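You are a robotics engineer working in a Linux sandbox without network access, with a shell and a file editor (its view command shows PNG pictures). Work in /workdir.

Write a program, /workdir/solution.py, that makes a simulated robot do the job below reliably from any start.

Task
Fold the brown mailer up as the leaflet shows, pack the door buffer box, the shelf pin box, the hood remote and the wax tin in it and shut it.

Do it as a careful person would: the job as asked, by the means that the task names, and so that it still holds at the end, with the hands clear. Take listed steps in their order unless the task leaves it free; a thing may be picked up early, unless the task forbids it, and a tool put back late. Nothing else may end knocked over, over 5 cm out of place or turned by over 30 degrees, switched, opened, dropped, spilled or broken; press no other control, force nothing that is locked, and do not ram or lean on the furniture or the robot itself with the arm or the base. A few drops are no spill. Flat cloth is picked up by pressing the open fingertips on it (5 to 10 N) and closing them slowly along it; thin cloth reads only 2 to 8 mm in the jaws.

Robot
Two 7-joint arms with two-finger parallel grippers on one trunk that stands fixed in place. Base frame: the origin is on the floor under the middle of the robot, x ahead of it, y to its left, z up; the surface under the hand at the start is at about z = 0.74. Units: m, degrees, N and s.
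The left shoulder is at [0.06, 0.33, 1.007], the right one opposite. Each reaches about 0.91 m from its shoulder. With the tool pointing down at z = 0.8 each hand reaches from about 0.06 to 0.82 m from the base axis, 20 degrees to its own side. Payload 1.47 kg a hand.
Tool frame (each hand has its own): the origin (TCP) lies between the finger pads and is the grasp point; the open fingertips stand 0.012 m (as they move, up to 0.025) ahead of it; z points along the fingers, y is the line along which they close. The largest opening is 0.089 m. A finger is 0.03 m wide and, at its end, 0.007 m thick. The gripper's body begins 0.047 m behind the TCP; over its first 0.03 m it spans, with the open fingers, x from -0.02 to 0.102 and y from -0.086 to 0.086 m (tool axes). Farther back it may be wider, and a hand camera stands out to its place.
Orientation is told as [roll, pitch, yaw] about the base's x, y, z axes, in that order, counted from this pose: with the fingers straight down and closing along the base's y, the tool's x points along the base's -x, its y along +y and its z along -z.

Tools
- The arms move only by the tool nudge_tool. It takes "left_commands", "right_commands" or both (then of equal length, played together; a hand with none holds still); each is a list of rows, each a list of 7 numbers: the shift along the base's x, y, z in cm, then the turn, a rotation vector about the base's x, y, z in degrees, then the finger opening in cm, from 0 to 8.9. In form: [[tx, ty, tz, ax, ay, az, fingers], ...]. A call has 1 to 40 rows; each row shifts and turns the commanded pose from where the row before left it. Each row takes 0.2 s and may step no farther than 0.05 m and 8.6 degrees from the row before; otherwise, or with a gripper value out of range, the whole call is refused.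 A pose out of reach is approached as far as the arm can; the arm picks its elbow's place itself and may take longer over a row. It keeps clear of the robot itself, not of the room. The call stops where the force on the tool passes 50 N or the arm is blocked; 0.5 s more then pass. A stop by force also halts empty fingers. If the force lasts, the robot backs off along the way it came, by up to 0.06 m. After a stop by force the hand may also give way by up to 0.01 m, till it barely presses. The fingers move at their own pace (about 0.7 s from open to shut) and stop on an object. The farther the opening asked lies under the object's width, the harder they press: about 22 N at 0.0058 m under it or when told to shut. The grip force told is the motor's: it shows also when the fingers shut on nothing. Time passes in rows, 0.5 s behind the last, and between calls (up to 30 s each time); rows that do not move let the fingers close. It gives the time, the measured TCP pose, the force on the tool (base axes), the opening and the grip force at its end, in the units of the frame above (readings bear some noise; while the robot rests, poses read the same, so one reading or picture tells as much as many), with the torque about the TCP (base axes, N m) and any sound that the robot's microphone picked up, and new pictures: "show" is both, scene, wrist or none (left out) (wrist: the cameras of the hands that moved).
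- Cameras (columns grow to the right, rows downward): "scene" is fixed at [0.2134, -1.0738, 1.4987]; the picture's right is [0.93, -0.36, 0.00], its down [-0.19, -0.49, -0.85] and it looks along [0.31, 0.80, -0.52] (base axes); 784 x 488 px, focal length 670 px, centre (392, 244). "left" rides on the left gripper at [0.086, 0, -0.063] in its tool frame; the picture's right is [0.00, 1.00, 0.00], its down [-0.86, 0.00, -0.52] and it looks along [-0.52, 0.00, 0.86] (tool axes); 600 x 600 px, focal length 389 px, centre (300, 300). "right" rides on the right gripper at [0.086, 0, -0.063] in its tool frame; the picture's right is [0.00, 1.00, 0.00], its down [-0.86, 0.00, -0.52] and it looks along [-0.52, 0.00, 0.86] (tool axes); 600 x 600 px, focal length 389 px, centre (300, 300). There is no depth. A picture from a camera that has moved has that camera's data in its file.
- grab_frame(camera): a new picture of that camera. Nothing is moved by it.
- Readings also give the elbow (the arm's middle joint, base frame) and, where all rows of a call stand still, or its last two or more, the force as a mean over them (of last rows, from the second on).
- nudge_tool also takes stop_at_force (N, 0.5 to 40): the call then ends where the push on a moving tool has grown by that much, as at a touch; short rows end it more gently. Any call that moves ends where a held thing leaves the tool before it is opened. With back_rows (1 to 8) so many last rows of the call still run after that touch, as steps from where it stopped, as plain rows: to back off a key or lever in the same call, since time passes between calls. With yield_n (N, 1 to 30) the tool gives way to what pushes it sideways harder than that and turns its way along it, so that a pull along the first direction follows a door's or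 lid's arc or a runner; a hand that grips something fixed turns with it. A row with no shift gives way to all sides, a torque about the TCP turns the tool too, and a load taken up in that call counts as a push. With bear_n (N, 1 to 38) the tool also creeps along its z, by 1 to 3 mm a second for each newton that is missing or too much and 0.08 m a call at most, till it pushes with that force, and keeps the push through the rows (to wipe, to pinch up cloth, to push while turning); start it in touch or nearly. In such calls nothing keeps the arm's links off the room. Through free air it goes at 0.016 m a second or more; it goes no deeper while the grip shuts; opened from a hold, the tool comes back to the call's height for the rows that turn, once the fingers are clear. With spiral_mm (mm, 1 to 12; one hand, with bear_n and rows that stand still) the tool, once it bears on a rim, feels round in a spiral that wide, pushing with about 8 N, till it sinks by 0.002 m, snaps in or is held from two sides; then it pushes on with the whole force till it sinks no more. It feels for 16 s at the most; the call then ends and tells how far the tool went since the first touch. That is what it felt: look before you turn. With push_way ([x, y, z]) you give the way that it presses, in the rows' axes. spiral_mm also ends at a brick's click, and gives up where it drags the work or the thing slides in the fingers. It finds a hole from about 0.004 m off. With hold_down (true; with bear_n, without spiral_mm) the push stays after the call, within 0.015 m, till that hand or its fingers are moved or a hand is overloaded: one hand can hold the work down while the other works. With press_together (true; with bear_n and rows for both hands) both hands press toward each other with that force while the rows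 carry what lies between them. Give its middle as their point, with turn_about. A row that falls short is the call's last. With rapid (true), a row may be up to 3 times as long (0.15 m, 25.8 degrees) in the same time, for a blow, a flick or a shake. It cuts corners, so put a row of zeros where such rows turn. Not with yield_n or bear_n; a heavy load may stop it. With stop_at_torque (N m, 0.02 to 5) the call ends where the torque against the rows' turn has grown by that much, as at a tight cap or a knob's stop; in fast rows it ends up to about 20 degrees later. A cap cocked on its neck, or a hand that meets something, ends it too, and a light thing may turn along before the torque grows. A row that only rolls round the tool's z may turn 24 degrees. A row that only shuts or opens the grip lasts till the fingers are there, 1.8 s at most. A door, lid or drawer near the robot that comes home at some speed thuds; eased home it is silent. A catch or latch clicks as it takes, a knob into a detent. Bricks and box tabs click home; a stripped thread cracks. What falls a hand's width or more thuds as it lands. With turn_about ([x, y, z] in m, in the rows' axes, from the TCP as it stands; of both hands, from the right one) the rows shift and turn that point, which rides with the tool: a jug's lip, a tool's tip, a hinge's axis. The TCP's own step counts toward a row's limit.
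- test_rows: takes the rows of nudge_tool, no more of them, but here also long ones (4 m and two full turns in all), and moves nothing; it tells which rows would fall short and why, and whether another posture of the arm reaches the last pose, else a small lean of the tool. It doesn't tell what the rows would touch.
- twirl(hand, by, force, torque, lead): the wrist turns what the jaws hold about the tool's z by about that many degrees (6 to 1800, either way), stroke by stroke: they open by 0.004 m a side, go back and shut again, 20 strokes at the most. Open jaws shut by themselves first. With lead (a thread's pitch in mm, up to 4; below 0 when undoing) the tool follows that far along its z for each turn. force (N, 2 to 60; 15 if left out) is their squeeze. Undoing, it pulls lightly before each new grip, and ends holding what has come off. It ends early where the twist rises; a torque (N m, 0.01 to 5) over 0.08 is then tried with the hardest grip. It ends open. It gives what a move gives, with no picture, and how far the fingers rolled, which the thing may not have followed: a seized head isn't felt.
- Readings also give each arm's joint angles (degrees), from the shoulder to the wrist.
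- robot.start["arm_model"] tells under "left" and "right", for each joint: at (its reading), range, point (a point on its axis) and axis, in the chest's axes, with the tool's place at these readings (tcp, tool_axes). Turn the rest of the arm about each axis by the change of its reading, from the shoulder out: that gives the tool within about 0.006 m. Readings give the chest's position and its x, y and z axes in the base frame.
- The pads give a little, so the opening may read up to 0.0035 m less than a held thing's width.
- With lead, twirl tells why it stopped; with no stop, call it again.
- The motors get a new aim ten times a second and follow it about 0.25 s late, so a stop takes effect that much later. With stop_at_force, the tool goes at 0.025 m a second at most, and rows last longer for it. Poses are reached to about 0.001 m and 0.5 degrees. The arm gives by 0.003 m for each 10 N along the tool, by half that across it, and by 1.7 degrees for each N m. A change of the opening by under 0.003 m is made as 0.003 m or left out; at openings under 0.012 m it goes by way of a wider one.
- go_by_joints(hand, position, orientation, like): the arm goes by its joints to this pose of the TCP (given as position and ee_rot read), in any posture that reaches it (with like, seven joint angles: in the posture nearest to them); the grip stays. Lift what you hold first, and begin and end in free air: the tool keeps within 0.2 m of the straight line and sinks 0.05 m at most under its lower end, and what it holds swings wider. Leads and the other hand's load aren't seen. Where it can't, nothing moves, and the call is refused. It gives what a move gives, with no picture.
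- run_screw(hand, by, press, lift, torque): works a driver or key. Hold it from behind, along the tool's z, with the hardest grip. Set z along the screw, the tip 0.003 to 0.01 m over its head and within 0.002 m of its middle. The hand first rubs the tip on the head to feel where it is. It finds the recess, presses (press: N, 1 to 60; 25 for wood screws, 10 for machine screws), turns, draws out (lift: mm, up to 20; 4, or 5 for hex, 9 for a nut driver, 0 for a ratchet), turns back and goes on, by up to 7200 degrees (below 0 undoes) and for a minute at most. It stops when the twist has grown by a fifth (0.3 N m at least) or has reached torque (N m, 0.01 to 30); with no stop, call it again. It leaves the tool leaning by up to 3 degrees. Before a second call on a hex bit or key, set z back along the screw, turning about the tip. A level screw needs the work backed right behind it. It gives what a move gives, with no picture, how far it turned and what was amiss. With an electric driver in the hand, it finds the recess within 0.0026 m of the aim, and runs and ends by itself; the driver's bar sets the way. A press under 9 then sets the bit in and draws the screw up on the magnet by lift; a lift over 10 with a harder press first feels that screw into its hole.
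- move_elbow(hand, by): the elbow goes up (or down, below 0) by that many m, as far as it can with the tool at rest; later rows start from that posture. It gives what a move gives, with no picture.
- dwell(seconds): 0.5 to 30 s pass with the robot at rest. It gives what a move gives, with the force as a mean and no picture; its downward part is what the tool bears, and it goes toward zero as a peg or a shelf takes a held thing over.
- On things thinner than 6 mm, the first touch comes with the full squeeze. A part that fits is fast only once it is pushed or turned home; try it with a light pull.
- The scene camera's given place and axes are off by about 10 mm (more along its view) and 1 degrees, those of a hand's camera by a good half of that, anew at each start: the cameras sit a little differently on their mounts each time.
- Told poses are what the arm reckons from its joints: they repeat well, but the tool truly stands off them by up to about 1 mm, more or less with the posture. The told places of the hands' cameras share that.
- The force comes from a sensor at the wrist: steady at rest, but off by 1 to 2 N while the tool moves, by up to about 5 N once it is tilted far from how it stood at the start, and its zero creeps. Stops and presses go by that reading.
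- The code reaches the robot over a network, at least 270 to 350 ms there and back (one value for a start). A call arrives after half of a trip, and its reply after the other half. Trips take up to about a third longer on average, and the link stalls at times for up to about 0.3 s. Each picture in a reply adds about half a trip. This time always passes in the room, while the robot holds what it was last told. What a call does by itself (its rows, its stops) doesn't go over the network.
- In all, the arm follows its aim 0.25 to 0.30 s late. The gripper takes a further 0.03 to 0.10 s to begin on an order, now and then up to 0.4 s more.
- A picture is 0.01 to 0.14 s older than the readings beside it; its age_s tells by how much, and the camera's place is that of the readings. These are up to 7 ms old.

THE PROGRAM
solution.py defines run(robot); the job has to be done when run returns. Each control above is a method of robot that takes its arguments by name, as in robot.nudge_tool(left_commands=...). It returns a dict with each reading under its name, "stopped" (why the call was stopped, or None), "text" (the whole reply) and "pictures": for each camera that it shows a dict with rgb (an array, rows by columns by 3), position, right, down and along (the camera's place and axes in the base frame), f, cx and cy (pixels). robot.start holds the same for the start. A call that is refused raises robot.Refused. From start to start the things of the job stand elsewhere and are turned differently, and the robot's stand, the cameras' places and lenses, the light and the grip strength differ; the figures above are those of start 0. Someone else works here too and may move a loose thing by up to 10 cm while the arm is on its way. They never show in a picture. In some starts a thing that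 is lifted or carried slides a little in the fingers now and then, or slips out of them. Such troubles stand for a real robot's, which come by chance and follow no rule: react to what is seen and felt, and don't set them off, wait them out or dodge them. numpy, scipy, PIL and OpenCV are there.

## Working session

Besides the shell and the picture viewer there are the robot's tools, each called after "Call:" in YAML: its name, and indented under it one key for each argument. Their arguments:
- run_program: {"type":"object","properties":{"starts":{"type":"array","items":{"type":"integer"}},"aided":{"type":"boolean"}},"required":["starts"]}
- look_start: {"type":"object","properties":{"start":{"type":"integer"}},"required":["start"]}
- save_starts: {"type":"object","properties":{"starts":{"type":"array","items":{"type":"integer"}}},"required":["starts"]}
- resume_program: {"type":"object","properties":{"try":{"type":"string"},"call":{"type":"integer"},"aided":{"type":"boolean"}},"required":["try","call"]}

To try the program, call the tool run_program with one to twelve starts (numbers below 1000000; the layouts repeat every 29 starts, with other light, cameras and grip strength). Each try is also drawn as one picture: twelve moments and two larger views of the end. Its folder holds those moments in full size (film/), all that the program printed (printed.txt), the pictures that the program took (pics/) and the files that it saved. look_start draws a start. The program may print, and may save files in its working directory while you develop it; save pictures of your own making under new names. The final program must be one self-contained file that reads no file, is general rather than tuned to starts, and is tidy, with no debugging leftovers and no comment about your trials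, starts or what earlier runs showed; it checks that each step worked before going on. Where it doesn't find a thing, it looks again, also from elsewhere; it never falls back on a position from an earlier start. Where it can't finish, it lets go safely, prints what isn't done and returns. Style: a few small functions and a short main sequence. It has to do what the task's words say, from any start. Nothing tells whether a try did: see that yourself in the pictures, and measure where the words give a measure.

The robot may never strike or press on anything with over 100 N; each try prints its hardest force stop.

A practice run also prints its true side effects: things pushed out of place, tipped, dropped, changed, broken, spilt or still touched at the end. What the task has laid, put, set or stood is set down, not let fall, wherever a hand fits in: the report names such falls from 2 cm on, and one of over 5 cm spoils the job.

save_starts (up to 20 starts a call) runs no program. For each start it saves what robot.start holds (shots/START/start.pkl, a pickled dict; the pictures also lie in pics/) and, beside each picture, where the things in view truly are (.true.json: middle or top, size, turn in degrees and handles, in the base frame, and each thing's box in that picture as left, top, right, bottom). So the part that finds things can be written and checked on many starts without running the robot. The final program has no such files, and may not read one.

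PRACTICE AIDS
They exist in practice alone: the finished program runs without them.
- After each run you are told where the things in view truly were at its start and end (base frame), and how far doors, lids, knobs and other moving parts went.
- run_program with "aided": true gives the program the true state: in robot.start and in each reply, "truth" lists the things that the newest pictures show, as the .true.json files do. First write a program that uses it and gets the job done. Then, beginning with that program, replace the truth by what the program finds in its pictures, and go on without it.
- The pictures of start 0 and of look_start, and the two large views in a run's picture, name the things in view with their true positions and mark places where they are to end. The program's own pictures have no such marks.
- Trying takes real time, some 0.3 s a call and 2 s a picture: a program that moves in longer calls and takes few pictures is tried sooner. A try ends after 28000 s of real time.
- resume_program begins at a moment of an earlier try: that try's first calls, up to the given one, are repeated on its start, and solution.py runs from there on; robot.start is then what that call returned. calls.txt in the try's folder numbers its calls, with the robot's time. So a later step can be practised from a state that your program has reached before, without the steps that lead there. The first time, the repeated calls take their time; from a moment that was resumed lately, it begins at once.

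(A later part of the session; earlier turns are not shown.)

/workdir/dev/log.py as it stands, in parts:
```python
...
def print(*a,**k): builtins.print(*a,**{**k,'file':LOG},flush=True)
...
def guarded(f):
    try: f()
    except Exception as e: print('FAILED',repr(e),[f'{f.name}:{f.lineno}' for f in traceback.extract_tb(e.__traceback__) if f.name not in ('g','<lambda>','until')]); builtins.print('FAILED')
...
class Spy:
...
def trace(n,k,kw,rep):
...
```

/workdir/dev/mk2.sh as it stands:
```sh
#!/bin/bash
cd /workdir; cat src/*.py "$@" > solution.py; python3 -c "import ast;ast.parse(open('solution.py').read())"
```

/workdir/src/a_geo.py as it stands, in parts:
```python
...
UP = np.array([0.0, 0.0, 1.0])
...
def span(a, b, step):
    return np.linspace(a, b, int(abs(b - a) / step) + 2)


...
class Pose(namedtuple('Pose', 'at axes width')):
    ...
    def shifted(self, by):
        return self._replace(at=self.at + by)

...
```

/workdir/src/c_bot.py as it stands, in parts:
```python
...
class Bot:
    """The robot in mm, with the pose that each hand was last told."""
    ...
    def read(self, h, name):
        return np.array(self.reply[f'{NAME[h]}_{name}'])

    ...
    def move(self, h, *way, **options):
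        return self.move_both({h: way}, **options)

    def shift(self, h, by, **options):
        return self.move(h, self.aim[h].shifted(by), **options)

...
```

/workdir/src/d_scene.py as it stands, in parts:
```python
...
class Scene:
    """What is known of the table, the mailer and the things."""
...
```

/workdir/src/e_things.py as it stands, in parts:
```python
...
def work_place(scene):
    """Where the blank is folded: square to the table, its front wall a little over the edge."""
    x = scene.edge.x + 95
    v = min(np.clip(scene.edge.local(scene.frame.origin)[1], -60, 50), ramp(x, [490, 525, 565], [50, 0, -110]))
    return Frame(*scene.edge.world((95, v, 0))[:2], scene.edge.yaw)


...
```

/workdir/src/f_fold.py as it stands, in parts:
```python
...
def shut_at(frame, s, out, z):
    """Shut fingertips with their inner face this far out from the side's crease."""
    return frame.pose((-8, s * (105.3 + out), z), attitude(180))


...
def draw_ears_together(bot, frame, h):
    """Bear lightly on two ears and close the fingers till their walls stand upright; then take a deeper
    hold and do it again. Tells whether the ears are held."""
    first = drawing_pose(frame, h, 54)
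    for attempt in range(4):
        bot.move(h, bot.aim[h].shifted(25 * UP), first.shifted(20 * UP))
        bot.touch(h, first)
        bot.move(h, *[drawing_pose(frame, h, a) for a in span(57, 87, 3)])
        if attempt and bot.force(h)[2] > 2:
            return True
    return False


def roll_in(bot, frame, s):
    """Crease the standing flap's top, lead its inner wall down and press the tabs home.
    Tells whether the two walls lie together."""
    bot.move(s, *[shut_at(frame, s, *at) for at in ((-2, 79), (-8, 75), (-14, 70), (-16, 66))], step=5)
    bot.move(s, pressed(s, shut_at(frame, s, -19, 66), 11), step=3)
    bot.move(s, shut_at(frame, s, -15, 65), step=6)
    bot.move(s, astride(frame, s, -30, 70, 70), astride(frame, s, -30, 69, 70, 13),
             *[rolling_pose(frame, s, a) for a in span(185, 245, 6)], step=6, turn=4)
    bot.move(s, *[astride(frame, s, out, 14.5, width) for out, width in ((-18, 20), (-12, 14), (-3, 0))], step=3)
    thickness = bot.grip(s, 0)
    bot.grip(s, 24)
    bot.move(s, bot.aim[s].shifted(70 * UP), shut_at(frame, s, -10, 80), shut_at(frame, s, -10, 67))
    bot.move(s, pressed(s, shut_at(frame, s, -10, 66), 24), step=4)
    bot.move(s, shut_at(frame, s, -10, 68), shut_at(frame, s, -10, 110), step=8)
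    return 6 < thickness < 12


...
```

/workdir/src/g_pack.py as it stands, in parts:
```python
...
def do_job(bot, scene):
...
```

Call:
resume_program:
  try: "053_start29"
  call: 131
  aided: true

```text
start 29: the program ran to its end; ended at 487 s after 57 calls; force stops 0; side effects: none; picture: runs/055_start29/film.png
truly, at the start (base frame, m): brown mailer middle [0.529, -0.102, 0.741], turned -99.0 degrees; door buffer box middle [0.627, -0.422, 0.748], turned -73.0 degrees; brown mailer inside top [0.533, -0.103, 0.743], turned -99.0 degrees; shelf pin box middle [0.659, 0.282, 0.749], turned 52.0 degrees; hood remote middle [0.654, -0.322, 0.748], turned 106.0 degrees; wax tin middle [0.744, 0.078, 0.749], turned 146.0 degrees; brown mailer right wall top middle [0.502, -0.265, 0.741], turned to 0.0 degrees (shut 90.0, open 0.0); brown mailer right outer wall middle [0.507, -0.231, 0.741], turned to -0.0 degrees (shut 90.0, open 0.0); brown mailer right inner wall middle [0.496, -0.299, 0.741], turned to 0.0 degrees (shut 90.0, open 0.0); brown mailer right front ear middle [0.421, -0.207, 0.741], turned to -0.0 degrees (shut 90.0, open 0.0); brown mailer right back ear middle [0.597, -0.237, 0.741], turned to 0.0 degrees (shut 90.0, open 0.0); brown mailer front wall middle [0.44, -0.088, 0.741], turned to 0.0 degrees (shut 90.0, open 0.0); brown mailer back wall middle [0.618, -0.117, 0.741], turned to -0.0 degrees (shut 90.0, open 0.0); brown mailer right lid wing middle [0.688, -0.241, 0.741], turned to 0.0 degrees (shut 90.0, open 0.0); brown mailer left front ear middle [0.461, 0.032, 0.741], turned to -0.0 degrees (shut 90.0, open 0.0); brown mailer lid middle [0.706, -0.132, 0.741], turned to -0.0 degrees (shut 90.0,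 open 0.0)
truly, at the end (base frame, m): brown mailer middle [0.496, -0.206, 0.793], turned -128.0 degrees; brown mailer inside top [0.499, -0.208, 0.79], turned -128.0 degrees; shelf pin box middle [0.659, 0.282, 0.749], turned 52.0 degrees; wax tin middle [0.68, 0.143, 0.749], turned 147.0 degrees; brown mailer right front ear middle [0.443, -0.29, 0.852], turned to 80.4 degrees (shut 90.0, open 0.0); brown mailer right inner wall middle [0.476, -0.328, 0.826], turned to 70.3 degrees (shut 90.0, open 0.0); brown mailer front wall middle [0.488, -0.199, 0.869], turned to 66.4 degrees (shut 90.0, open 0.0); brown mailer right wall top middle [0.448, -0.343, 0.819], turned to 37.0 degrees (shut 90.0, open 0.0); brown mailer right outer wall middle [0.441, -0.312, 0.805], turned to 51.5 degrees (shut 90.0, open 0.0); brown mailer right back ear middle [0.479, -0.32, 0.77], turned to 77.2 degrees (shut 90.0, open 0.0); brown mailer left front ear middle [0.567, -0.127, 0.854], turned to 66.3 degrees (shut 90.0, open 0.0); brown mailer right lid wing middle [0.547, -0.384, 0.757], turned to 1.1 degrees (shut 90.0, open 0.0); brown mailer lid middle [0.614, -0.297, 0.756], turned to 0.2 degrees (shut 90.0, open 0.0); brown mailer back wall middle [0.544, -0.243, 0.745], turned to 67.2 degrees (shut 90.0, open 0.0); brown mailer tuck flap middle [0.681, -0.349, 0.767], turned to -0.1 degrees (shut 90.0, open 0.0); brown mailer left back ear middle [0.607, -0.155, 0.768], turned to 59.8 degrees (shut 90.0, open 0.0)
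truly, parts that move: brown mailer right wall top turns from 90 (shut) to 0 (open) degrees: 0 at the start, -0.1 to 74.4 on the way, 37 at the end; brown mailer right outer wall turns from 90 (shut) to 0 (open) degrees: -0 at the start, -0 to 91.9 on the way, 51.5 at the end; brown mailer right inner wall turns from 90 (shut) to 0 (open) degrees: 0 at the start, 0 to 124.7 on the way, 70.3 at the end; brown mailer right front ear turns from 90 (shut) to 0 (open) degrees: -0 at the start, -0 to 110.7 on the way, 80.4 at the end; brown mailer right back ear turns from 90 (shut) to 0 (open) degrees: 0 at the start, 0 to 101.3 on the way, 77.2 at the end; brown mailer front wall turns from 90 (shut) to 0 (open) degrees: 0 at the start, 0 to 85.2 on the way, 66.4 at the end; brown mailer back wall turns from 90 (shut) to 0 (open) degrees: -0 at the start, -0 to 67.2 on the way, 67.2 at the end; brown mailer right lid wing turns from 90 (shut) to 0 (open) degrees: 0 at the start, 0 to 1.4 on the way, 1.1 at the end
FAILED
```

```bash
cd /workdir; cat runs/055_start29/log.txt | cut -c1-250; sed -n '/let_up/,$p' runs/055_start29/trace.txt | sed 's/ q\[[^]]*\]//g' | cut -c1-230
```

```text
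#3 F(499.0,-66.0,-1.0) 0.00 err[0. 0. 0.] f=51/51 b=53/53 feL=85/85 beL=78/78 feR=80/80 beR=77/77
#6 F(498.5,-65.3,-1.2) 0.85 err[-0.5  0.7 -0.2] f=46/51 b=53/53 feL=91/85 beL=81/78 feR=83/80 beR=77/77
== 6 fold_side -1 t=337
  roll_in True
FAILED Failed('the mailer is not as it should be') ['guarded:1417', 'f:1510', 'fold_side:1221', 'check:760']
26 t389 let_up<fold_side stopped in r |L [0.2 36.4 8.7] F[-0.1 0.3 1.9] w30 T[1.5 0.4] 0.0 iR=23 toR=3 feL=85 beL=78 f=51 b=53 oR=43 feR=80
27 t392 let_up<fold_side |L [0.2 35.3 97.1] F[0.4 -0.1 -0.1] w30 T[1.5 0.4] 0.2 iR=23 toR=3 oR=43 feL=85 beL=78 feR=80 f=51 b=53 beR=77
28 t394 draw_ears_together<fold_side |L [-0.1 99.3 85.7] F[0. -0.4 -0.1] w89 T[1.5 0.4] 0.0 iR=23 toR=3 feL=85 beL=78 oR=43 feR=80 beR=77 f=51 b=53
29 t395 touch<draw_ears_together |L [0.1 98.9 71.6] F[0. -0.3 -0.3] w89 T[1.5 0.4] 0.0 iR=23 feL=85 beL=78 toR=3 oR=43 feR=80 beR=77 f=51 b=53
30 t396 touch<draw_ears_together stopped in r |L [0.6 99.1 69.5] F[0.3 -0.3 -0.2] w89 T[1.5 0.4] 0.0 iR=23 feL=85 beL=78 toR=3 oR=43 feR=80 beR=77 f=52 b=53
31 t424 draw_ears_together<fold_side |L [0.7 97.1 54.9] F[0.1 -0.1 5.3] w20 T[1.5 0.4] 0.0 iR=23 feL=88 beL=79 toR=3 oR=43 feR=80 f=82 b=78
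32 t426 draw_ears_together<fold_side |L [-0.8 100.2 86.5] F[0. -0.3 -0.1] w89 T[1.5 0.4] 0.0 iR=23 toR=3 feL=85 beL=78 oR=43 feR=80 beR=77 f=65 b=65
33 t427 touch<draw_ears_together |L [-0.4 100.5 72.2] F[-0.1 -0.4 -0.2] w89 T[1.5 0.4] 0.0 iR=23 feL=85 beL=78 toR=3 oR=43 feR=80 beR=77 f=65 b=65
34 t429 touch<draw_ears_together stopped in r |L [-0.1 100.3 66.5] F[0.2 -0.1 0.7] w89 T[1.5 0.4] 0.0 iR=23 feL=85 beL=77 toR=3 oR=43 feR=80 f=65 b=65
35 t434 draw_ears_together<fold_side |L [0.1 97. 54.1] F[0.1 0.6 5.3] w20 T[1.5 0.4] 0.0 iR=23 feL=89 beL=79 toR=3 oR=43 feR=80 f=84 b=80
36 t439 roll_in<fold_side |l [0.4 96.8 53.8] F[0.3 0.1 5.1] w20 |R [-6.7 -89.6 69.8] F[-2.9 -2.7 11.6] w0 T[1.5 1.4] 0.0 toR=49 iR=35 feL=89 beL=80 oR=92 feR=111 beR=101 f=84 b=81
37 t441 roll_in<fold_side |l [0.2 96.8 53.8] F[-0. 0.2 5.2] w20 |R [-6.9 -88. 66.6] F[-0.2 -5.4 26.6] w0 T[1.5 1.4] 0.0 toR=74 iR=27 feL=89 beL=80 oR=92 feR=107 beR=100 f=84 b=81
38 t442 roll_in<fold_side |l [0.4 96.8 53.6] F[0.1 0.1 5.1] w20 |R [-6.8 -89.7 67.3] F[-1.3 0.2 8.3] w0 T[1.5 1.4] 0.0 toR=71 iR=26 feL=89 beL=80 oR=90 feR=90 beR=95 f=84 b=81
39 t448 roll_in<fold_side |l [0.2 96.7 52.9] F[-0.2 -0.1 4.2] w20 |R [-7.5 -83.9 13.8] F[-0.4 1.6 1.8] w34 T[1.5 1.4] 0.0 iR=83 oR=89 feR=89 toR=74 beR=89 feL=89 beL=80 f=85 b=82
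40 t450 roll_in<fold_side |l [0.7 96.5 53.3] F[1.2 -0.7 3.3] w20 |R [-7.4 -95. 13.4] F[1.2 1.9 2.9] w9 T[1.5 -0.6] 0.0 iR=111 oR=90 feR=90 toR=70 beR=90 feL=87 beL=78 f=85 b=83
41 t452 grip<roll_in |l [0.7 96.5 53.2] F[0.6 -0.5 4.3] w20 |R [-7.5 -95.2 13.4] F[0.6 2.5 3.] w9 T[1.5 -0.6] 0.0 iR=111 oR=90 feR=90 toR=70 beR=90 feL=87 beL=78 f=85 b=83
42 t453 grip<roll_in |l [0.7 96.6 53.1] F[0.5 -0.4 4.3] w20 |R [-6.9 -95.8 12.3] F[0.1 0.4 1.1] w24 T[1.5 -0.6] 0.0 oR=90 iR=110 feR=90 toR=69 beR=90 feL=87 beL=78 f=85 b=83
43 t455 roll_in<fold_side |l [0.6 97.1 53.8] F[0.4 1.1 3.8] w23 |R [-7.6 -97. 63.7] F[0.2 -1.6 -3.2] w14 T[-0.3 -10.7] 0.0 toR=66 iR=108 oR=90 feR=90 beR=90 feL=82 beL=72 oL=8 f=86 b=83
44 t458 roll_in<fold_side |l [-0.4 96.5 52.5] F[-1.1 -0. 2.8] w20 |R [-16.3 -101. 39.9] F[1.2 -0.7 -1.7] w11 T[-7.3 -8.8] -1.1 toR=70 iR=110 oR=90 feR=90 beR=90 beL=69 feL=82 oL=4 f=86 b=83
45 t461 roll_in<fold_side |l [1.6 97. 54.3] F[1.4 0.7 4.9] w22 |R [-7.7 -96.7 107.2] F[-1.4 -0.3 -4.2] w19 T[-1.1 -21.7] 0.3 toR=39 iR=125 oR=90 feR=90 beR=90 feL=70 beL=56 oL=6 toL=6 f=91 b=82
46 t463 let_up<fold_side |L [2.7 97. 56.1] F[0.8 1.5 3.4] w22 |r [-7. -96.4 107.7] F[-1. -1.6 -3.1] w18 T[-0.1 -20.7] 0.3 toR=40 iR=124 oR=90 feR=90 beR=90 beL=56 feL=70 oL=6 toL=5 f=91 b=82
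47 t465 let_up<fold_side |L [0.8 96.1 103.9] F[1.6 0.5 2.2] w22 |r [-7.6 -96.5 108.2] F[-1. -0.6 -1.9] w12 T[-2.4 -5.7] 0.9 toR=55 iR=121 oR=90 feR=90 beR=90 beL=60 feL=80 f=91 b=83
48 t474 travel<park |L [5. 254.1 236.2] F[0.1 -0.3 -0.3] w88 |R [19.9 -256.1 236.2] F[0.4 -0.1 0.9] w88 T[0.4 -140.7] -36.8 feR=80 iR=70 f=66 toR=37 oR=52 beR=77 feL=66 b=67
49 t476 jump<check |R [18.7 -255.4 238.1] F[0.4 0.1 0.8] w88 T[0.4 -140.7] -36.8 feR=80 iR=70 f=66 toR=37 oR=52 beR=77 feL=66 b=67
52 t480 travel<park |L [5.1 254. 236.3] F[0. -0.3 -0.1] w88 |R [19. -255.2 237.3] F[0.3 -0.2 0.5] w88 T[0.4 -140.7] -36.8 feR=80 iR=70 f=66 toR=37 oR=52 beR=77 feL=66 b=67
55 t486 travel<park |L [5.1 253.9 236.4] F[0.1 -0.4 -0.2] w88 |R [18.7 -255. 237.2] F[0.3 0.2 1.] w88 T[0.4 -140.7] -36.8 feR=80 iR=70 f=66 toR=37 oR=52 beR=77 feL=66 b=67
```

```bash
cd /workdir; python3 - <<'E'
p='src/f_fold.py'; s=open(p).read()
s=s.replace("""    bot.move(s, bot.aim[s].shifted(70 * UP), shut_at(frame, s, -10, 80), shut_at(frame, s, -10, 67))
""","""    bot.shift(s, 70 * UP)
    bot.move(s, shut_at(frame, s, -10, 82))
    bot.move(s, shut_at(frame, s, -10, 67))
""")
s=s.replace("span(57, 87, 3)","span(57, 88, 3)")
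open(p,'w').write(s)
E
cat > dev/e.py <<'E'
def run(robot):
    bot=Bot(Spy(robot))
    def f():
        scene=Scene(bot); scene.goal=work_place(scene); do_job(bot,scene); builtins.print('DONE')
    guarded(f)
E
dev/mk2.sh dev/log.py dev/e.py
```

```text
(no output)
```

Call:
run_program:
  starts: [29,62,95,192,126,260]
  aided: true

```text
start 29: the program ran to its end; ended at 742 s after 300 calls; force stops 0; side effects: none; picture: runs/056_start29/film.png
truly, at the start (base frame, m): brown mailer middle [0.529, -0.102, 0.741], turned -99.0 degrees; door buffer box middle [0.627, -0.422, 0.748], turned -73.0 degrees; brown mailer inside top [0.533, -0.103, 0.743], turned -99.0 degrees; shelf pin box middle [0.659, 0.282, 0.749], turned 52.0 degrees; hood remote middle [0.654, -0.322, 0.748], turned 106.0 degrees; wax tin middle [0.744, 0.078, 0.749], turned 146.0 degrees; brown mailer right wall top middle [0.502, -0.265, 0.741], turned to 0.0 degrees (shut 90.0, open 0.0); brown mailer right outer wall middle [0.507, -0.231, 0.741], turned to -0.0 degrees (shut 90.0, open 0.0); brown mailer right inner wall middle [0.496, -0.299, 0.741], turned to 0.0 degrees (shut 90.0, open 0.0); brown mailer right front ear middle [0.421, -0.207, 0.741], turned to -0.0 degrees (shut 90.0, open 0.0); brown mailer right back ear middle [0.597, -0.237, 0.741], turned to 0.0 degrees (shut 90.0, open 0.0); brown mailer front wall middle [0.44, -0.088, 0.741], turned to 0.0 degrees (shut 90.0, open 0.0); brown mailer back wall middle [0.618, -0.117, 0.741], turned to -0.0 degrees (shut 90.0, open 0.0); brown mailer right lid wing middle [0.688, -0.241, 0.741], turned to 0.0 degrees (shut 90.0, open 0.0); brown mailer left front ear middle [0.461, 0.032, 0.741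], turned to -0.0 degrees (shut 90.0, open 0.0); brown mailer lid middle [0.706, -0.132, 0.741], turned to -0.0 degrees (shut 90.0, open 0.0)
truly, at the end (base frame, m): brown mailer middle [0.495, -0.064, 0.741], turned -93.0 degrees; door buffer box middle [0.46, -0.201, 0.748], turned 177.0 degrees; brown mailer inside top [0.499, -0.064, 0.743], turned -93.0 degrees; shelf pin box middle [0.659, 0.282, 0.749], turned 52.0 degrees; hood remote middle [0.654, -0.322, 0.748], turned 106.0 degrees; wax tin middle [0.678, 0.136, 0.749], turned 147.0 degrees; brown mailer tuck flap middle [0.553, -0.067, 0.947], turned to -0.0 degrees (shut 90.0, open 0.0); brown mailer lid middle [0.554, -0.067, 0.862], turned to 1.6 degrees (shut 90.0, open 0.0); brown mailer right lid wing middle [0.549, -0.177, 0.863], turned to 1.3 degrees (shut 90.0, open 0.0); brown mailer left lid wing middle [0.559, 0.043, 0.863], turned to 0.0 degrees (shut 90.0, open 0.0); brown mailer right wall top middle [0.49, -0.159, 0.804], turned to 92.8 degrees (shut 90.0, open 0.0); brown mailer left wall top middle [0.499, 0.031, 0.805], turned to 88.9 degrees (shut 90.0, open 0.0); brown mailer back wall middle [0.554, -0.067, 0.773], turned to 89.1 degrees (shut 90.0, open 0.0); brown mailer right back ear middle [0.524, -0.161, 0.772], turned to 89.5 degrees (shut 90.0, open 0.0); brown mailer right inner wall middle [0.491, -0.156, 0.773], turned to 86.5 degrees (shut 90.0, open 0.0); brown mailer right outer wall middle [0.49, -0.163, 0.773], turned to 89.6 degrees (shut 90.0, open 0.0)
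truly, parts that move: brown mailer right wall top turns from 90 (shut) to 0 (open) degrees: 0 at the start, -0.1 to 94 on the way, 92.8 at the end; brown mailer right outer wall turns from 90 (shut) to 0 (open) degrees: -0 at the start, -0 to 91.3 on the way, 89.6 at the end; brown mailer right inner wall turns from 90 (shut) to 0 (open) degrees: 0 at the start, 0 to 109.8 on the way, 86.5 at the end; brown mailer right front ear turns from 90 (shut) to 0 (open) degrees: -0 at the start, -1.3 to 132.2 on the way, 89.5 at the end; brown mailer right back ear turns from 90 (shut) to 0 (open) degrees: 0 at the start, -1.1 to 132.8 on the way, 89.5 at the end; brown mailer front wall turns from 90 (shut) to 0 (open) degrees: 0 at the start, 0 to 135.1 on the way, 89.1 at the end; brown mailer back wall turns from 90 (shut) to 0 (open) degrees: -0 at the start, -0 to 89.1 on the way, 89.1 at the end; brown mailer right lid wing turns from 90 (shut) to 0 (open) degrees: 0 at the start, -1.5 to 11.1 on the way, 1.3 at the end
FAILED

start 62: the program ran to its end; ended at 877 s after 345 calls; force stops 0; side effects: none; picture: runs/056_start62/film.png
truly, at the start (base frame, m): brown mailer middle [0.612, 0.052, 0.741], turned 57.0 degrees; door buffer box middle [0.513, -0.327, 0.748], turned -156.0 degrees; brown mailer inside top [0.609, 0.054, 0.743], turned 57.0 degrees; shelf pin box middle [0.518, 0.341, 0.749], turned -41.0 degrees; hood remote middle [0.676, -0.352, 0.748], turned 89.0 degrees; wax tin middle [0.8, 0.292, 0.749], turned 24.0 degrees; brown mailer lid middle [0.461, 0.149, 0.741], turned to -0.0 degrees (shut 90.0, open 0.0); brown mailer tuck flap middle [0.39, 0.195, 0.741], turned to -0.0 degrees (shut 90.0, open 0.0);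 brown mailer left lid wing middle [0.401, 0.057, 0.741], turned to 0.0 degrees (shut 90.0, open 0.0); brown mailer back wall middle [0.536, 0.101, 0.741], turned to -0.0 degrees (shut 90.0, open 0.0); brown mailer right lid wing middle [0.52, 0.242, 0.741], turned to 0.0 degrees (shut 90.0, open 0.0); brown mailer left back ear middle [0.472, -0.002, 0.741], turned to 0.0 degrees (shut 90.0, open 0.0); brown mailer left inner wall middle [0.505, -0.115, 0.741], turned to 0.0 degrees (shut 90.0, open 0.0); brown mailer right back ear middle [0.603, 0.202, 0.741], turned to 0.0 degrees (shut 90.0, open 0.0); brown mailer left wall top middle [0.523, -0.087, 0.741], turned to 0.0 degrees (shut 90.0, open 0.0); brown mailer left outer wall middle [0.542, -0.057, 0.741], turned to -0.0 degrees (shut 90.0, open 0.0)
truly, at the end (base frame, m): brown mailer middle [0.494, 0.045, 0.741], turned -90.0 degrees; door buffer box middle [0.488, -0.017, 0.751], turned 0.0 degrees; brown mailer inside top [0.498, 0.045, 0.743], turned -90.0 degrees; shelf pin box middle [0.583, 0.361, 0.749], turned -42.0 degrees; hood remote middle [0.465, -0.11, 0.748], turned -90.0 degrees; wax tin middle [0.708, 0.328, 0.749], turned 24.0 degrees; brown mailer tuck flap middle [0.551, 0.045, 0.947], turned to 0.0 degrees (shut 90.0, open 0.0); brown mailer left lid wing middle [0.553, 0.155, 0.863], turned to 0.0 degrees (shut 90.0, open 0.0); brown mailer right lid wing middle [0.552, -0.066, 0.863], turned to 1.3 degrees (shut 90.0, open 0.0); brown mailer lid middle [0.553, 0.045, 0.862], turned to 1.9 degrees (shut 90.0, open 0.0); brown mailer left wall top middle [0.494, 0.14, 0.804], turned to 93.0 degrees (shut 90.0, open 0.0); brown mailer right wall top middle [0.494, -0.05, 0.804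], turned to 93.7 degrees (shut 90.0, open 0.0); brown mailer left inner wall middle [0.494, 0.136, 0.773], turned to 86.3 degrees (shut 90.0, open 0.0); brown mailer back wall middle [0.554, 0.045, 0.773], turned to 89.1 degrees (shut 90.0, open 0.0); brown mailer left outer wall middle [0.494, 0.143, 0.773], turned to 89.6 degrees (shut 90.0, open 0.0); brown mailer right outer wall middle [0.494, -0.054, 0.773], turned to 89.6 degrees (shut 90.0, open 0.0)
truly, parts that move: brown mailer lid turns from 90 (shut) to 0 (open) degrees: -0 at the start, -2 to 16.7 on the way, 1.9 at the end; brown mailer tuck flap turns from 90 (shut) to 0 (open) degrees: -0 at the start, -0 to -0 on the way, 0 at the end; brown mailer left lid wing turns from 90 (shut) to 0 (open) degrees: 0 at the start, 0 to 0 on the way, 0 at the end; brown mailer back wall turns from 90 (shut) to 0 (open) degrees: -0 at the start, -0 to 89.1 on the way, 89.1 at the end; brown mailer right lid wing turns from 90 (shut) to 0 (open) degrees: 0 at the start, -1.5 to 11.6 on the way, 1.3 at the end; brown mailer left back ear turns from 90 (shut) to 0 (open) degrees: 0 at the start, -2.5 to 133.6 on the way, 89.5 at the end; brown mailer left inner wall turns from 90 (shut) to 0 (open) degrees: 0 at the start, 0 to 108.8 on the way, 86.3 at the end; brown mailer right back ear turns from 90 (shut) to 0 (open) degrees: 0 at the start, -1 to 133 on the way, 89.5 at the end
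FAILED

start 95: the program ran to its end; ended at 636 s after 305 calls; force stops 0; side effects: none; picture: runs/056_start95/film.png
truly, at the start (base frame, m): brown mailer middle [0.51, 0.035, 0.741], turned -99.0 degrees; door buffer box middle [0.775, -0.165, 0.748], turned 95.0 degrees; brown mailer inside top [0.514, 0.034, 0.743], turned -99.0 degrees; shelf pin box middle [0.487, 0.358, 0.749], turned -75.0 degrees; hood remote middle [0.636, -0.237, 0.748], turned 44.0 degrees; wax tin middle [0.701, 0.195, 0.749], turned -161.0 degrees; brown mailer right inner wall middle [0.479, -0.162, 0.741], turned to 0.0 degrees (shut 90.0, open 0.0); brown mailer right wall top middle [0.485, -0.128, 0.741], turned to 0.0 degrees (shut 90.0, open 0.0); brown mailer right outer wall middle [0.49, -0.093, 0.741], turned to -0.0 degrees (shut 90.0, open 0.0); brown mailer right front ear middle [0.403, -0.071, 0.741], turned to -0.0 degrees (shut 90.0, open 0.0); brown mailer left front ear middle [0.441, 0.169, 0.741], turned to -0.0 degrees (shut 90.0, open 0.0); brown mailer left wall top middle [0.536, 0.198, 0.741], turned to 0.0 degrees (shut 90.0, open 0.0); brown mailer left inner wall middle [0.541, 0.232, 0.741], turned to 0.0 degrees (shut 90.0, open 0.0); brown mailer left outer wall middle [0.53, 0.163, 0.741], turned to -0.0 degrees (shut 90.0, open 0.0); brown mailer right back ear middle [0.58, -0.098, 0.741], turned to 0.0 degrees (shut 90.0, open 0.0); brown mailer front wall middle [0.421, 0.049, 0.741], turned to 0.0 degrees (shut 90.0, open 0.0)
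truly, at the end (base frame, m): brown mailer middle [0.539, 0.181, 0.788], turned -98.0 degrees; door buffer box middle [0.577, -0.306, 0.748], turned 94.0 degrees; shelf pin box middle [0.49, 0.422, 0.749], turned -76.0 degrees; hood remote middle [0.636, -0.237, 0.748], turned 44.0 degrees; wax tin middle [0.704, 0.268, 0.749], turned -161.0 degrees; brown mailer left lid wing middle [0.706, 0.268, 0.77], turned to 1.4 degrees (shut 90.0, open 0.0); brown mailer left inner wall middle [0.569, 0.378, 0.789], turned to 0.1 degrees (shut 90.0, open 0.0); brown mailer right inner wall middle [0.561, 0.0, 0.826], turned to 21.1 degrees (shut 90.0, open 0.0); brown mailer left front ear middle [0.535, 0.304, 0.861], turned to 1.7 degrees (shut 90.0, open 0.0); brown mailer left wall top middle [0.564, 0.344, 0.789], turned to -0.1 degrees (shut 90.0, open 0.0); brown mailer left back ear middle [0.617, 0.271, 0.77], turned to 77.5 degrees (shut 90.0, open 0.0); brown mailer left outer wall middle [0.558, 0.309, 0.789], turned to 0.7 degrees (shut 90.0, open 0.0); brown mailer right wall top middle [0.544, 0.024, 0.809], turned to 0.1 degrees (shut 90.0, open 0.0); brown mailer right front ear middle [0.524, 0.081, 0.849], turned to 76.9 degrees (shut 90.0, open 0.0); brown mailer right outer wall middle [0.534, 0.055, 0.798], turned to 32.1 degrees (shut 90.0, open 0.0); brown mailer tuck flap middle [0.768, 0.147, 0.801], turned to -0.0 degrees (shut 90.0, open 0.0)
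truly, parts that move: brown mailer right inner wall turns from 90 (shut) to 0 (open) degrees: 0 at the start, 0 to 49.1 on the way, 21.1 at the end; brown mailer right wall top turns from 90 (shut) to 0 (open) degrees: 0 at the start, -0.4 to 14.9 on the way, 0.1 at the end; brown mailer right outer wall turns from 90 (shut) to 0 (open) degrees: -0 at the start, -0 to 86.8 on the way, 32.1 at the end; brown mailer right front ear turns from 90 (shut) to 0 (open) degrees: -0 at the start, -1.4 to 131.5 on the way, 76.9 at the end; brown mailer left front ear turns from 90 (shut) to 0 (open) degrees: -0 at the start, -1.4 to 1.7 on the way, 1.7 at the end; brown mailer left wall top turns from 90 (shut) to 0 (open) degrees: 0 at the start, -0.1 to 0 on the way, -0.1 at the end; brown mailer left inner wall turns from 90 (shut) to 0 (open) degrees: 0 at the start, 0 to 0.1 on the way, 0.1 at the end; brown mailer left outer wall turns from 90 (shut) to 0 (open) degrees: -0 at the start, -0.1 to 1.7 on the way, 0.7 at the end
FAILED

start 192: the program ran to its end; ended at 400 s after 199 calls; force stops 0; side effects: none; picture: runs/056_start192/film.png
truly, at the start (base frame, m): brown mailer middle [0.571, -0.023, 0.741], turned -108.0 degrees; door buffer box middle [0.865, -0.226, 0.748], turned -99.0 degrees; brown mailer inside top [0.575, -0.024, 0.743], turned -108.0 degrees; shelf pin box middle [0.531, 0.276, 0.749], turned 168.0 degrees; hood remote middle [0.458, -0.359, 0.748], turned -60.0 degrees; wax tin middle [0.804, 0.167, 0.749], turned -153.0 degrees; brown mailer right inner wall middle [0.508, -0.212, 0.741], turned to 0.0 degrees (shut 90.0, open 0.0); brown mailer right front ear middle [0.448, -0.11, 0.741], turned to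 -0.0 degrees (shut 90.0, open 0.0); brown mailer right wall top middle [0.519, -0.18, 0.741], turned to 0.0 degrees (shut 90.0, open 0.0); brown mailer right outer wall middle [0.53, -0.146, 0.741], turned to -0.0 degrees (shut 90.0, open 0.0); brown mailer left front ear middle [0.525, 0.12, 0.741], turned to -0.0 degrees (shut 90.0, open 0.0); brown mailer right back ear middle [0.617, -0.166, 0.741], turned to 0.0 degrees (shut 90.0, open 0.0); brown mailer front wall middle [0.485, 0.005, 0.741], turned to 0.0 degrees (shut 90.0, open 0.0); brown mailer left wall top middle [0.623, 0.133, 0.741], turned to 0.0 degrees (shut 90.0, open 0.0); brown mailer left outer wall middle [0.612, 0.1, 0.741], turned to -0.0 degrees (shut 90.0, open 0.0); brown mailer left inner wall middle [0.634, 0.166, 0.741], turned to 0.0 degrees (shut 90.0, open 0.0)
truly, at the end (base frame, m): brown mailer middle [0.491, -0.021, 0.741], turned -92.0 degrees; door buffer box middle [0.704, -0.286, 0.748], turned -100.0 degrees; brown mailer inside top [0.495, -0.021, 0.743], turned -92.0 degrees; shelf pin box middle [0.582, 0.277, 0.749], turned 168.0 degrees; hood remote middle [0.581, -0.361, 0.748], turned -60.0 degrees; wax tin middle [0.702, 0.242, 0.749], turned -153.0 degrees; brown mailer left inner wall middle [0.499, 0.178, 0.742], turned to 0.0 degrees (shut 90.0, open 0.0); brown mailer right inner wall middle [0.482, -0.22, 0.742], turned to 0.0 degrees (shut 90.0, open 0.0); brown mailer left wall top middle [0.498, 0.144, 0.742], turned to -0.0 degrees (shut 90.0, open 0.0); brown mailer right wall top middle [0.484, -0.186, 0.742], turned to -0.0 degrees (shut 90.0, open 0.0); brown mailer left front ear middle [0.426, 0.103, 0.769], turned to -0.8 degrees (shut 90.0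, open 0.0); brown mailer right front ear middle [0.415, -0.139, 0.769], turned to -0.8 degrees (shut 90.0, open 0.0); brown mailer left outer wall middle [0.496, 0.109, 0.742], turned to 0.0 degrees (shut 90.0, open 0.0); brown mailer right outer wall middle [0.485, -0.151, 0.742], turned to 0.0 degrees (shut 90.0, open 0.0); brown mailer right back ear middle [0.575, -0.146, 0.742], turned to -0.0 degrees (shut 90.0, open 0.0); brown mailer left back ear middle [0.585, 0.096, 0.742], turned to -0.0 degrees (shut 90.0, open 0.0)
truly, parts that move: brown mailer right inner wall turns from 90 (shut) to 0 (open) degrees: 0 at the start, 0 to 0 on the way, 0 at the end; brown mailer right front ear turns from 90 (shut) to 0 (open) degrees: -0 at the start, -0.8 to -0 on the way, -0.8 at the end; brown mailer right wall top turns from 90 (shut) to 0 (open) degrees: 0 at the start, 0 to 0 on the way, -0 at the end; brown mailer right outer wall turns from 90 (shut) to 0 (open) degrees: -0 at the start, -0 to 0.1 on the way, 0 at the end; brown mailer left front ear turns from 90 (shut) to 0 (open) degrees: -0 at the start, -0.8 to -0 on the way, -0.8 at the end; brown mailer right back ear turns from 90 (shut) to 0 (open) degrees: 0 at the start, 0 to 0 on the way, -0 at the end; brown mailer front wall turns from 90 (shut) to 0 (open) degrees: 0 at the start, 0 to 134.5 on the way, 68.6 at the end; brown mailer left wall top turns from 90 (shut) to 0 (open) degrees: 0 at the start, 0 to 0.1 on the way, -0 at the end
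FAILED

start 126: the program ran to its end; ended at 470 s after 218 calls; force stops 0; side effects: none; picture: runs/056_start126/film.png
truly, at the start (base frame, m): brown mailer middle [0.609, -0.167, 0.741], turned -96.0 degrees; door buffer box middle [0.773, -0.427, 0.748], turned 162.0 degrees; brown mailer inside top [0.613, -0.167, 0.743], turned -96.0 degrees; shelf pin box middle [0.7, 0.092, 0.749], turned 55.0 degrees; hood remote middle [0.563, -0.466, 0.748], turned 114.0 degrees; wax tin middle [0.597, 0.163, 0.749], turned -174.0 degrees; brown mailer left front ear middle [0.533, -0.037, 0.741], turned to -0.0 degrees (shut 90.0, open 0.0); brown mailer left inner wall middle [0.629, 0.032, 0.741], turned to 0.0 degrees (shut 90.0, open 0.0); brown mailer left wall top middle [0.626, -0.003, 0.741], turned to 0.0 degrees (shut 90.0, open 0.0); brown mailer right front ear middle [0.508, -0.278, 0.741], turned to -0.0 degrees (shut 90.0, open 0.0); brown mailer left outer wall middle [0.622, -0.037, 0.741], turned to -0.0 degrees (shut 90.0, open 0.0); brown mailer right inner wall middle [0.589, -0.365, 0.741], turned to 0.0 degrees (shut 90.0, open 0.0); brown mailer right wall top middle [0.592, -0.331, 0.741], turned to 0.0 degrees (shut 90.0, open 0.0); brown mailer right outer wall middle [0.596, -0.296, 0.741], turned to -0.0 degrees (shut 90.0, open 0.0); brown mailer left back ear middle [0.71, -0.055, 0.741], turned to 0.0 degrees (shut 90.0, open 0.0); brown mailer front wall middle [0.519, -0.157, 0.741], turned to 0.0 degrees (shut 90.0, open 0.0)
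truly, at the end (base frame, m): brown mailer middle [0.594, -0.11, 0.742], turned -89.0 degrees; door buffer box middle [0.7, -0.423, 0.748], turned 162.0 degrees; brown mailer inside top [0.598, -0.11, 0.743], turned -89.0 degrees; shelf pin box middle [0.69, 0.174, 0.749], turned 56.0 degrees; hood remote middle [0.563, -0.49, 0.748], turned 114.0 degrees; wax tin middle [0.596, 0.263, 0.749], turned -174.0 degrees; brown mailer right lid wing middle [0.776, -0.218, 0.742], turned to 0.0 degrees (shut 90.0, open 0.0); brown mailer front wall middle [0.524, -0.11, 0.771], turned to 68.5 degrees (shut 90.0, open 0.0); brown mailer left front ear middle [0.523, 0.011, 0.77], turned to -0.0 degrees (shut 90.0, open 0.0); brown mailer right back ear middle [0.685, -0.23, 0.742], turned to 0.0 degrees (shut 90.0, open 0.0); brown mailer left outer wall middle [0.593, 0.02, 0.742], turned to 0.0 degrees (shut 90.0, open 0.0); brown mailer lid middle [0.774, -0.108, 0.741], turned to 0.0 degrees (shut 90.0, open 0.0); brown mailer tuck flap middle [0.859, -0.107, 0.741], turned to 0.0 degrees (shut 90.0, open 0.0); brown mailer left wall top middle [0.592, 0.055, 0.742], turned to 0.0 degrees (shut 90.0, open 0.0); brown mailer back wall middle [0.685, -0.109, 0.742], turned to -0.0 degrees (shut 90.0, open 0.0); brown mailer left back ear middle [0.682, 0.013, 0.742], turned to 0.0 degrees (shut 90.0, open 0.0)
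truly, parts that move: brown mailer left front ear turns from 90 (shut) to 0 (open) degrees: -0 at the start, -0 to -0 on the way, -0 at the end; brown mailer left inner wall turns from 90 (shut) to 0 (open) degrees: 0 at the start, 0 to 0.1 on the way, 0 at the end; brown mailer left wall top turns from 90 (shut) to 0 (open) degrees: 0 at the start, 0 to 0 on the way, 0 at the end; brown mailer right front ear turns from 90 (shut) to 0 (open) degrees: -0 at the start, -0 to -0 on the way, -0 at the end; brown mailer left outer wall turns from 90 (shut) to 0 (open) degrees: -0 at the start, -0 to 0.1 on the way, 0 at the end; brown mailer right inner wall turns from 90 (shut) to 0 (open) degrees: 0 at the start, 0 to 0 on the way, 0 at the end; brown mailer right wall top turns from 90 (shut) to 0 (open) degrees: 0 at the start, 0 to 0 on the way, -0 at the end; brown mailer right outer wall turns from 90 (shut) to 0 (open) degrees: -0 at the start, -0 to -0 on the way, 0 at the end
FAILED

start 260: the program ran to its end; ended at 932 s after 396 calls; force stops 1, the hardest at 53 N; side effects: wb remote was dropped, not set down; hood remote was let fall 5 cm into its place; picture: runs/056_start260/film.png
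truly, at the start (base frame, m): brown mailer middle [0.518, -0.038, 0.741], turned -103.0 degrees; door buffer box middle [0.471, -0.33, 0.748], turned 119.0 degrees; brown mailer inside top [0.522, -0.038, 0.743], turned -103.0 degrees; shelf pin box middle [0.569, 0.278, 0.749], turned -135.0 degrees; hood remote middle [0.811, -0.327, 0.748], turned 10.0 degrees; wax tin middle [0.449, 0.2, 0.749], turned 142.0 degrees; brown mailer left front ear middle [0.459, 0.101, 0.741], turned to -0.0 degrees (shut 90.0, open 0.0); brown mailer left outer wall middle [0.548, 0.089, 0.741], turned to -0.0 degrees (shut 90.0, open 0.0); brown mailer left wall top middle [0.556, 0.123, 0.741], turned to 0.0 degrees (shut 90.0, open 0.0); brown mailer front wall middle [0.431, -0.017, 0.741], turned to 0.0 degrees (shut 90.0, open 0.0); brown mailer left inner wall middle [0.563, 0.156, 0.741], turned to 0.0 degrees (shut 90.0, open 0.0); brown mailer left back ear middle [0.633, 0.06, 0.741], turned to 0.0 degrees (shut 90.0, open 0.0); brown mailer back wall middle [0.607, -0.058, 0.741], turned to -0.0 degrees (shut 90.0, open 0.0); brown mailer right front ear middle [0.404, -0.136, 0.741], turned to -0.0 degrees (shut 90.0, open 0.0); brown mailer right inner wall middle [0.474, -0.232, 0.741], turned to 0.0 degrees (shut 90.0, open 0.0); brown mailer right wall top middle [0.481, -0.198, 0.741], turned to 0.0 degrees (shut 90.0, open 0.0)
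truly, at the end (base frame, m): brown mailer middle [0.446, 0.076, 0.741], turned -128.0 degrees; door buffer box middle [0.424, 0.008, 0.751], turned -38.0 degrees; brown mailer inside top [0.449, 0.074, 0.743], turned -128.0 degrees; shelf pin box middle [0.603, 0.279, 0.749], turned -137.0 degrees; hood remote middle [0.508, -0.026, 0.748], turned -83.0 degrees; wax tin middle [0.449, 0.335, 0.749], turned 142.0 degrees; brown mailer tuck flap middle [0.491, 0.041, 0.947], turned to -0.3 degrees (shut 90.0, open 0.0); brown mailer left lid wing middle [0.56, 0.127, 0.863], turned to 0.0 degrees (shut 90.0, open 0.0); brown mailer lid middle [0.492, 0.04, 0.862], turned to 0.5 degrees (shut 90.0, open 0.0); brown mailer right lid wing middle [0.424, -0.046, 0.863], turned to 1.3 degrees (shut 90.0, open 0.0); brown mailer left wall top middle [0.505, 0.151, 0.805], turned to 84.3 degrees (shut 90.0, open 0.0); brown mailer left inner wall middle [0.503, 0.148, 0.774], turned to 95.1 degrees (shut 90.0, open 0.0); brown mailer left outer wall middle [0.507, 0.154, 0.773], turned to 89.6 degrees (shut 90.0, open 0.0); brown mailer back wall middle [0.493, 0.04, 0.773], turned to 90.2 degrees (shut 90.0, open 0.0); brown mailer right wall top middle [0.388, 0.001, 0.804], turned to 92.5 degrees (shut 90.0, open 0.0); brown mailer front wall middle [0.4, 0.113, 0.773], turned to 89.5 degrees (shut 90.0, open 0.0)
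truly, parts that move: brown mailer left front ear turns from 90 (shut) to 0 (open) degrees: -0 at the start, -1.4 to 126 on the way, 89.5 at the end; brown mailer left outer wall turns from 90 (shut) to 0 (open) degrees: -0 at the start, -0 to 90.4 on the way, 89.6 at the end; brown mailer left wall top turns from 90 (shut) to 0 (open) degrees: 0 at the start, -0.6 to 98.1 on the way, 84.3 at the end; brown mailer front wall turns from 90 (shut) to 0 (open) degrees: 0 at the start, 0 to 134.7 on the way, 89.5 at the end; brown mailer left inner wall turns from 90 (shut) to 0 (open) degrees: 0 at the start, 0 to 108.4 on the way, 95.1 at the end; brown mailer left back ear turns from 90 (shut) to 0 (open) degrees: 0 at the start, -2.5 to 132.9 on the way, 89.5 at the end; brown mailer back wall turns from 90 (shut) to 0 (open) degrees: -0 at the start, -0 to 91.1 on the way, 90.2 at the end; brown mailer right front ear turns from 90 (shut) to 0 (open) degrees: -0 at the start, -1.4 to 133.6 on the way, 89.5 at the end
FAILED
```

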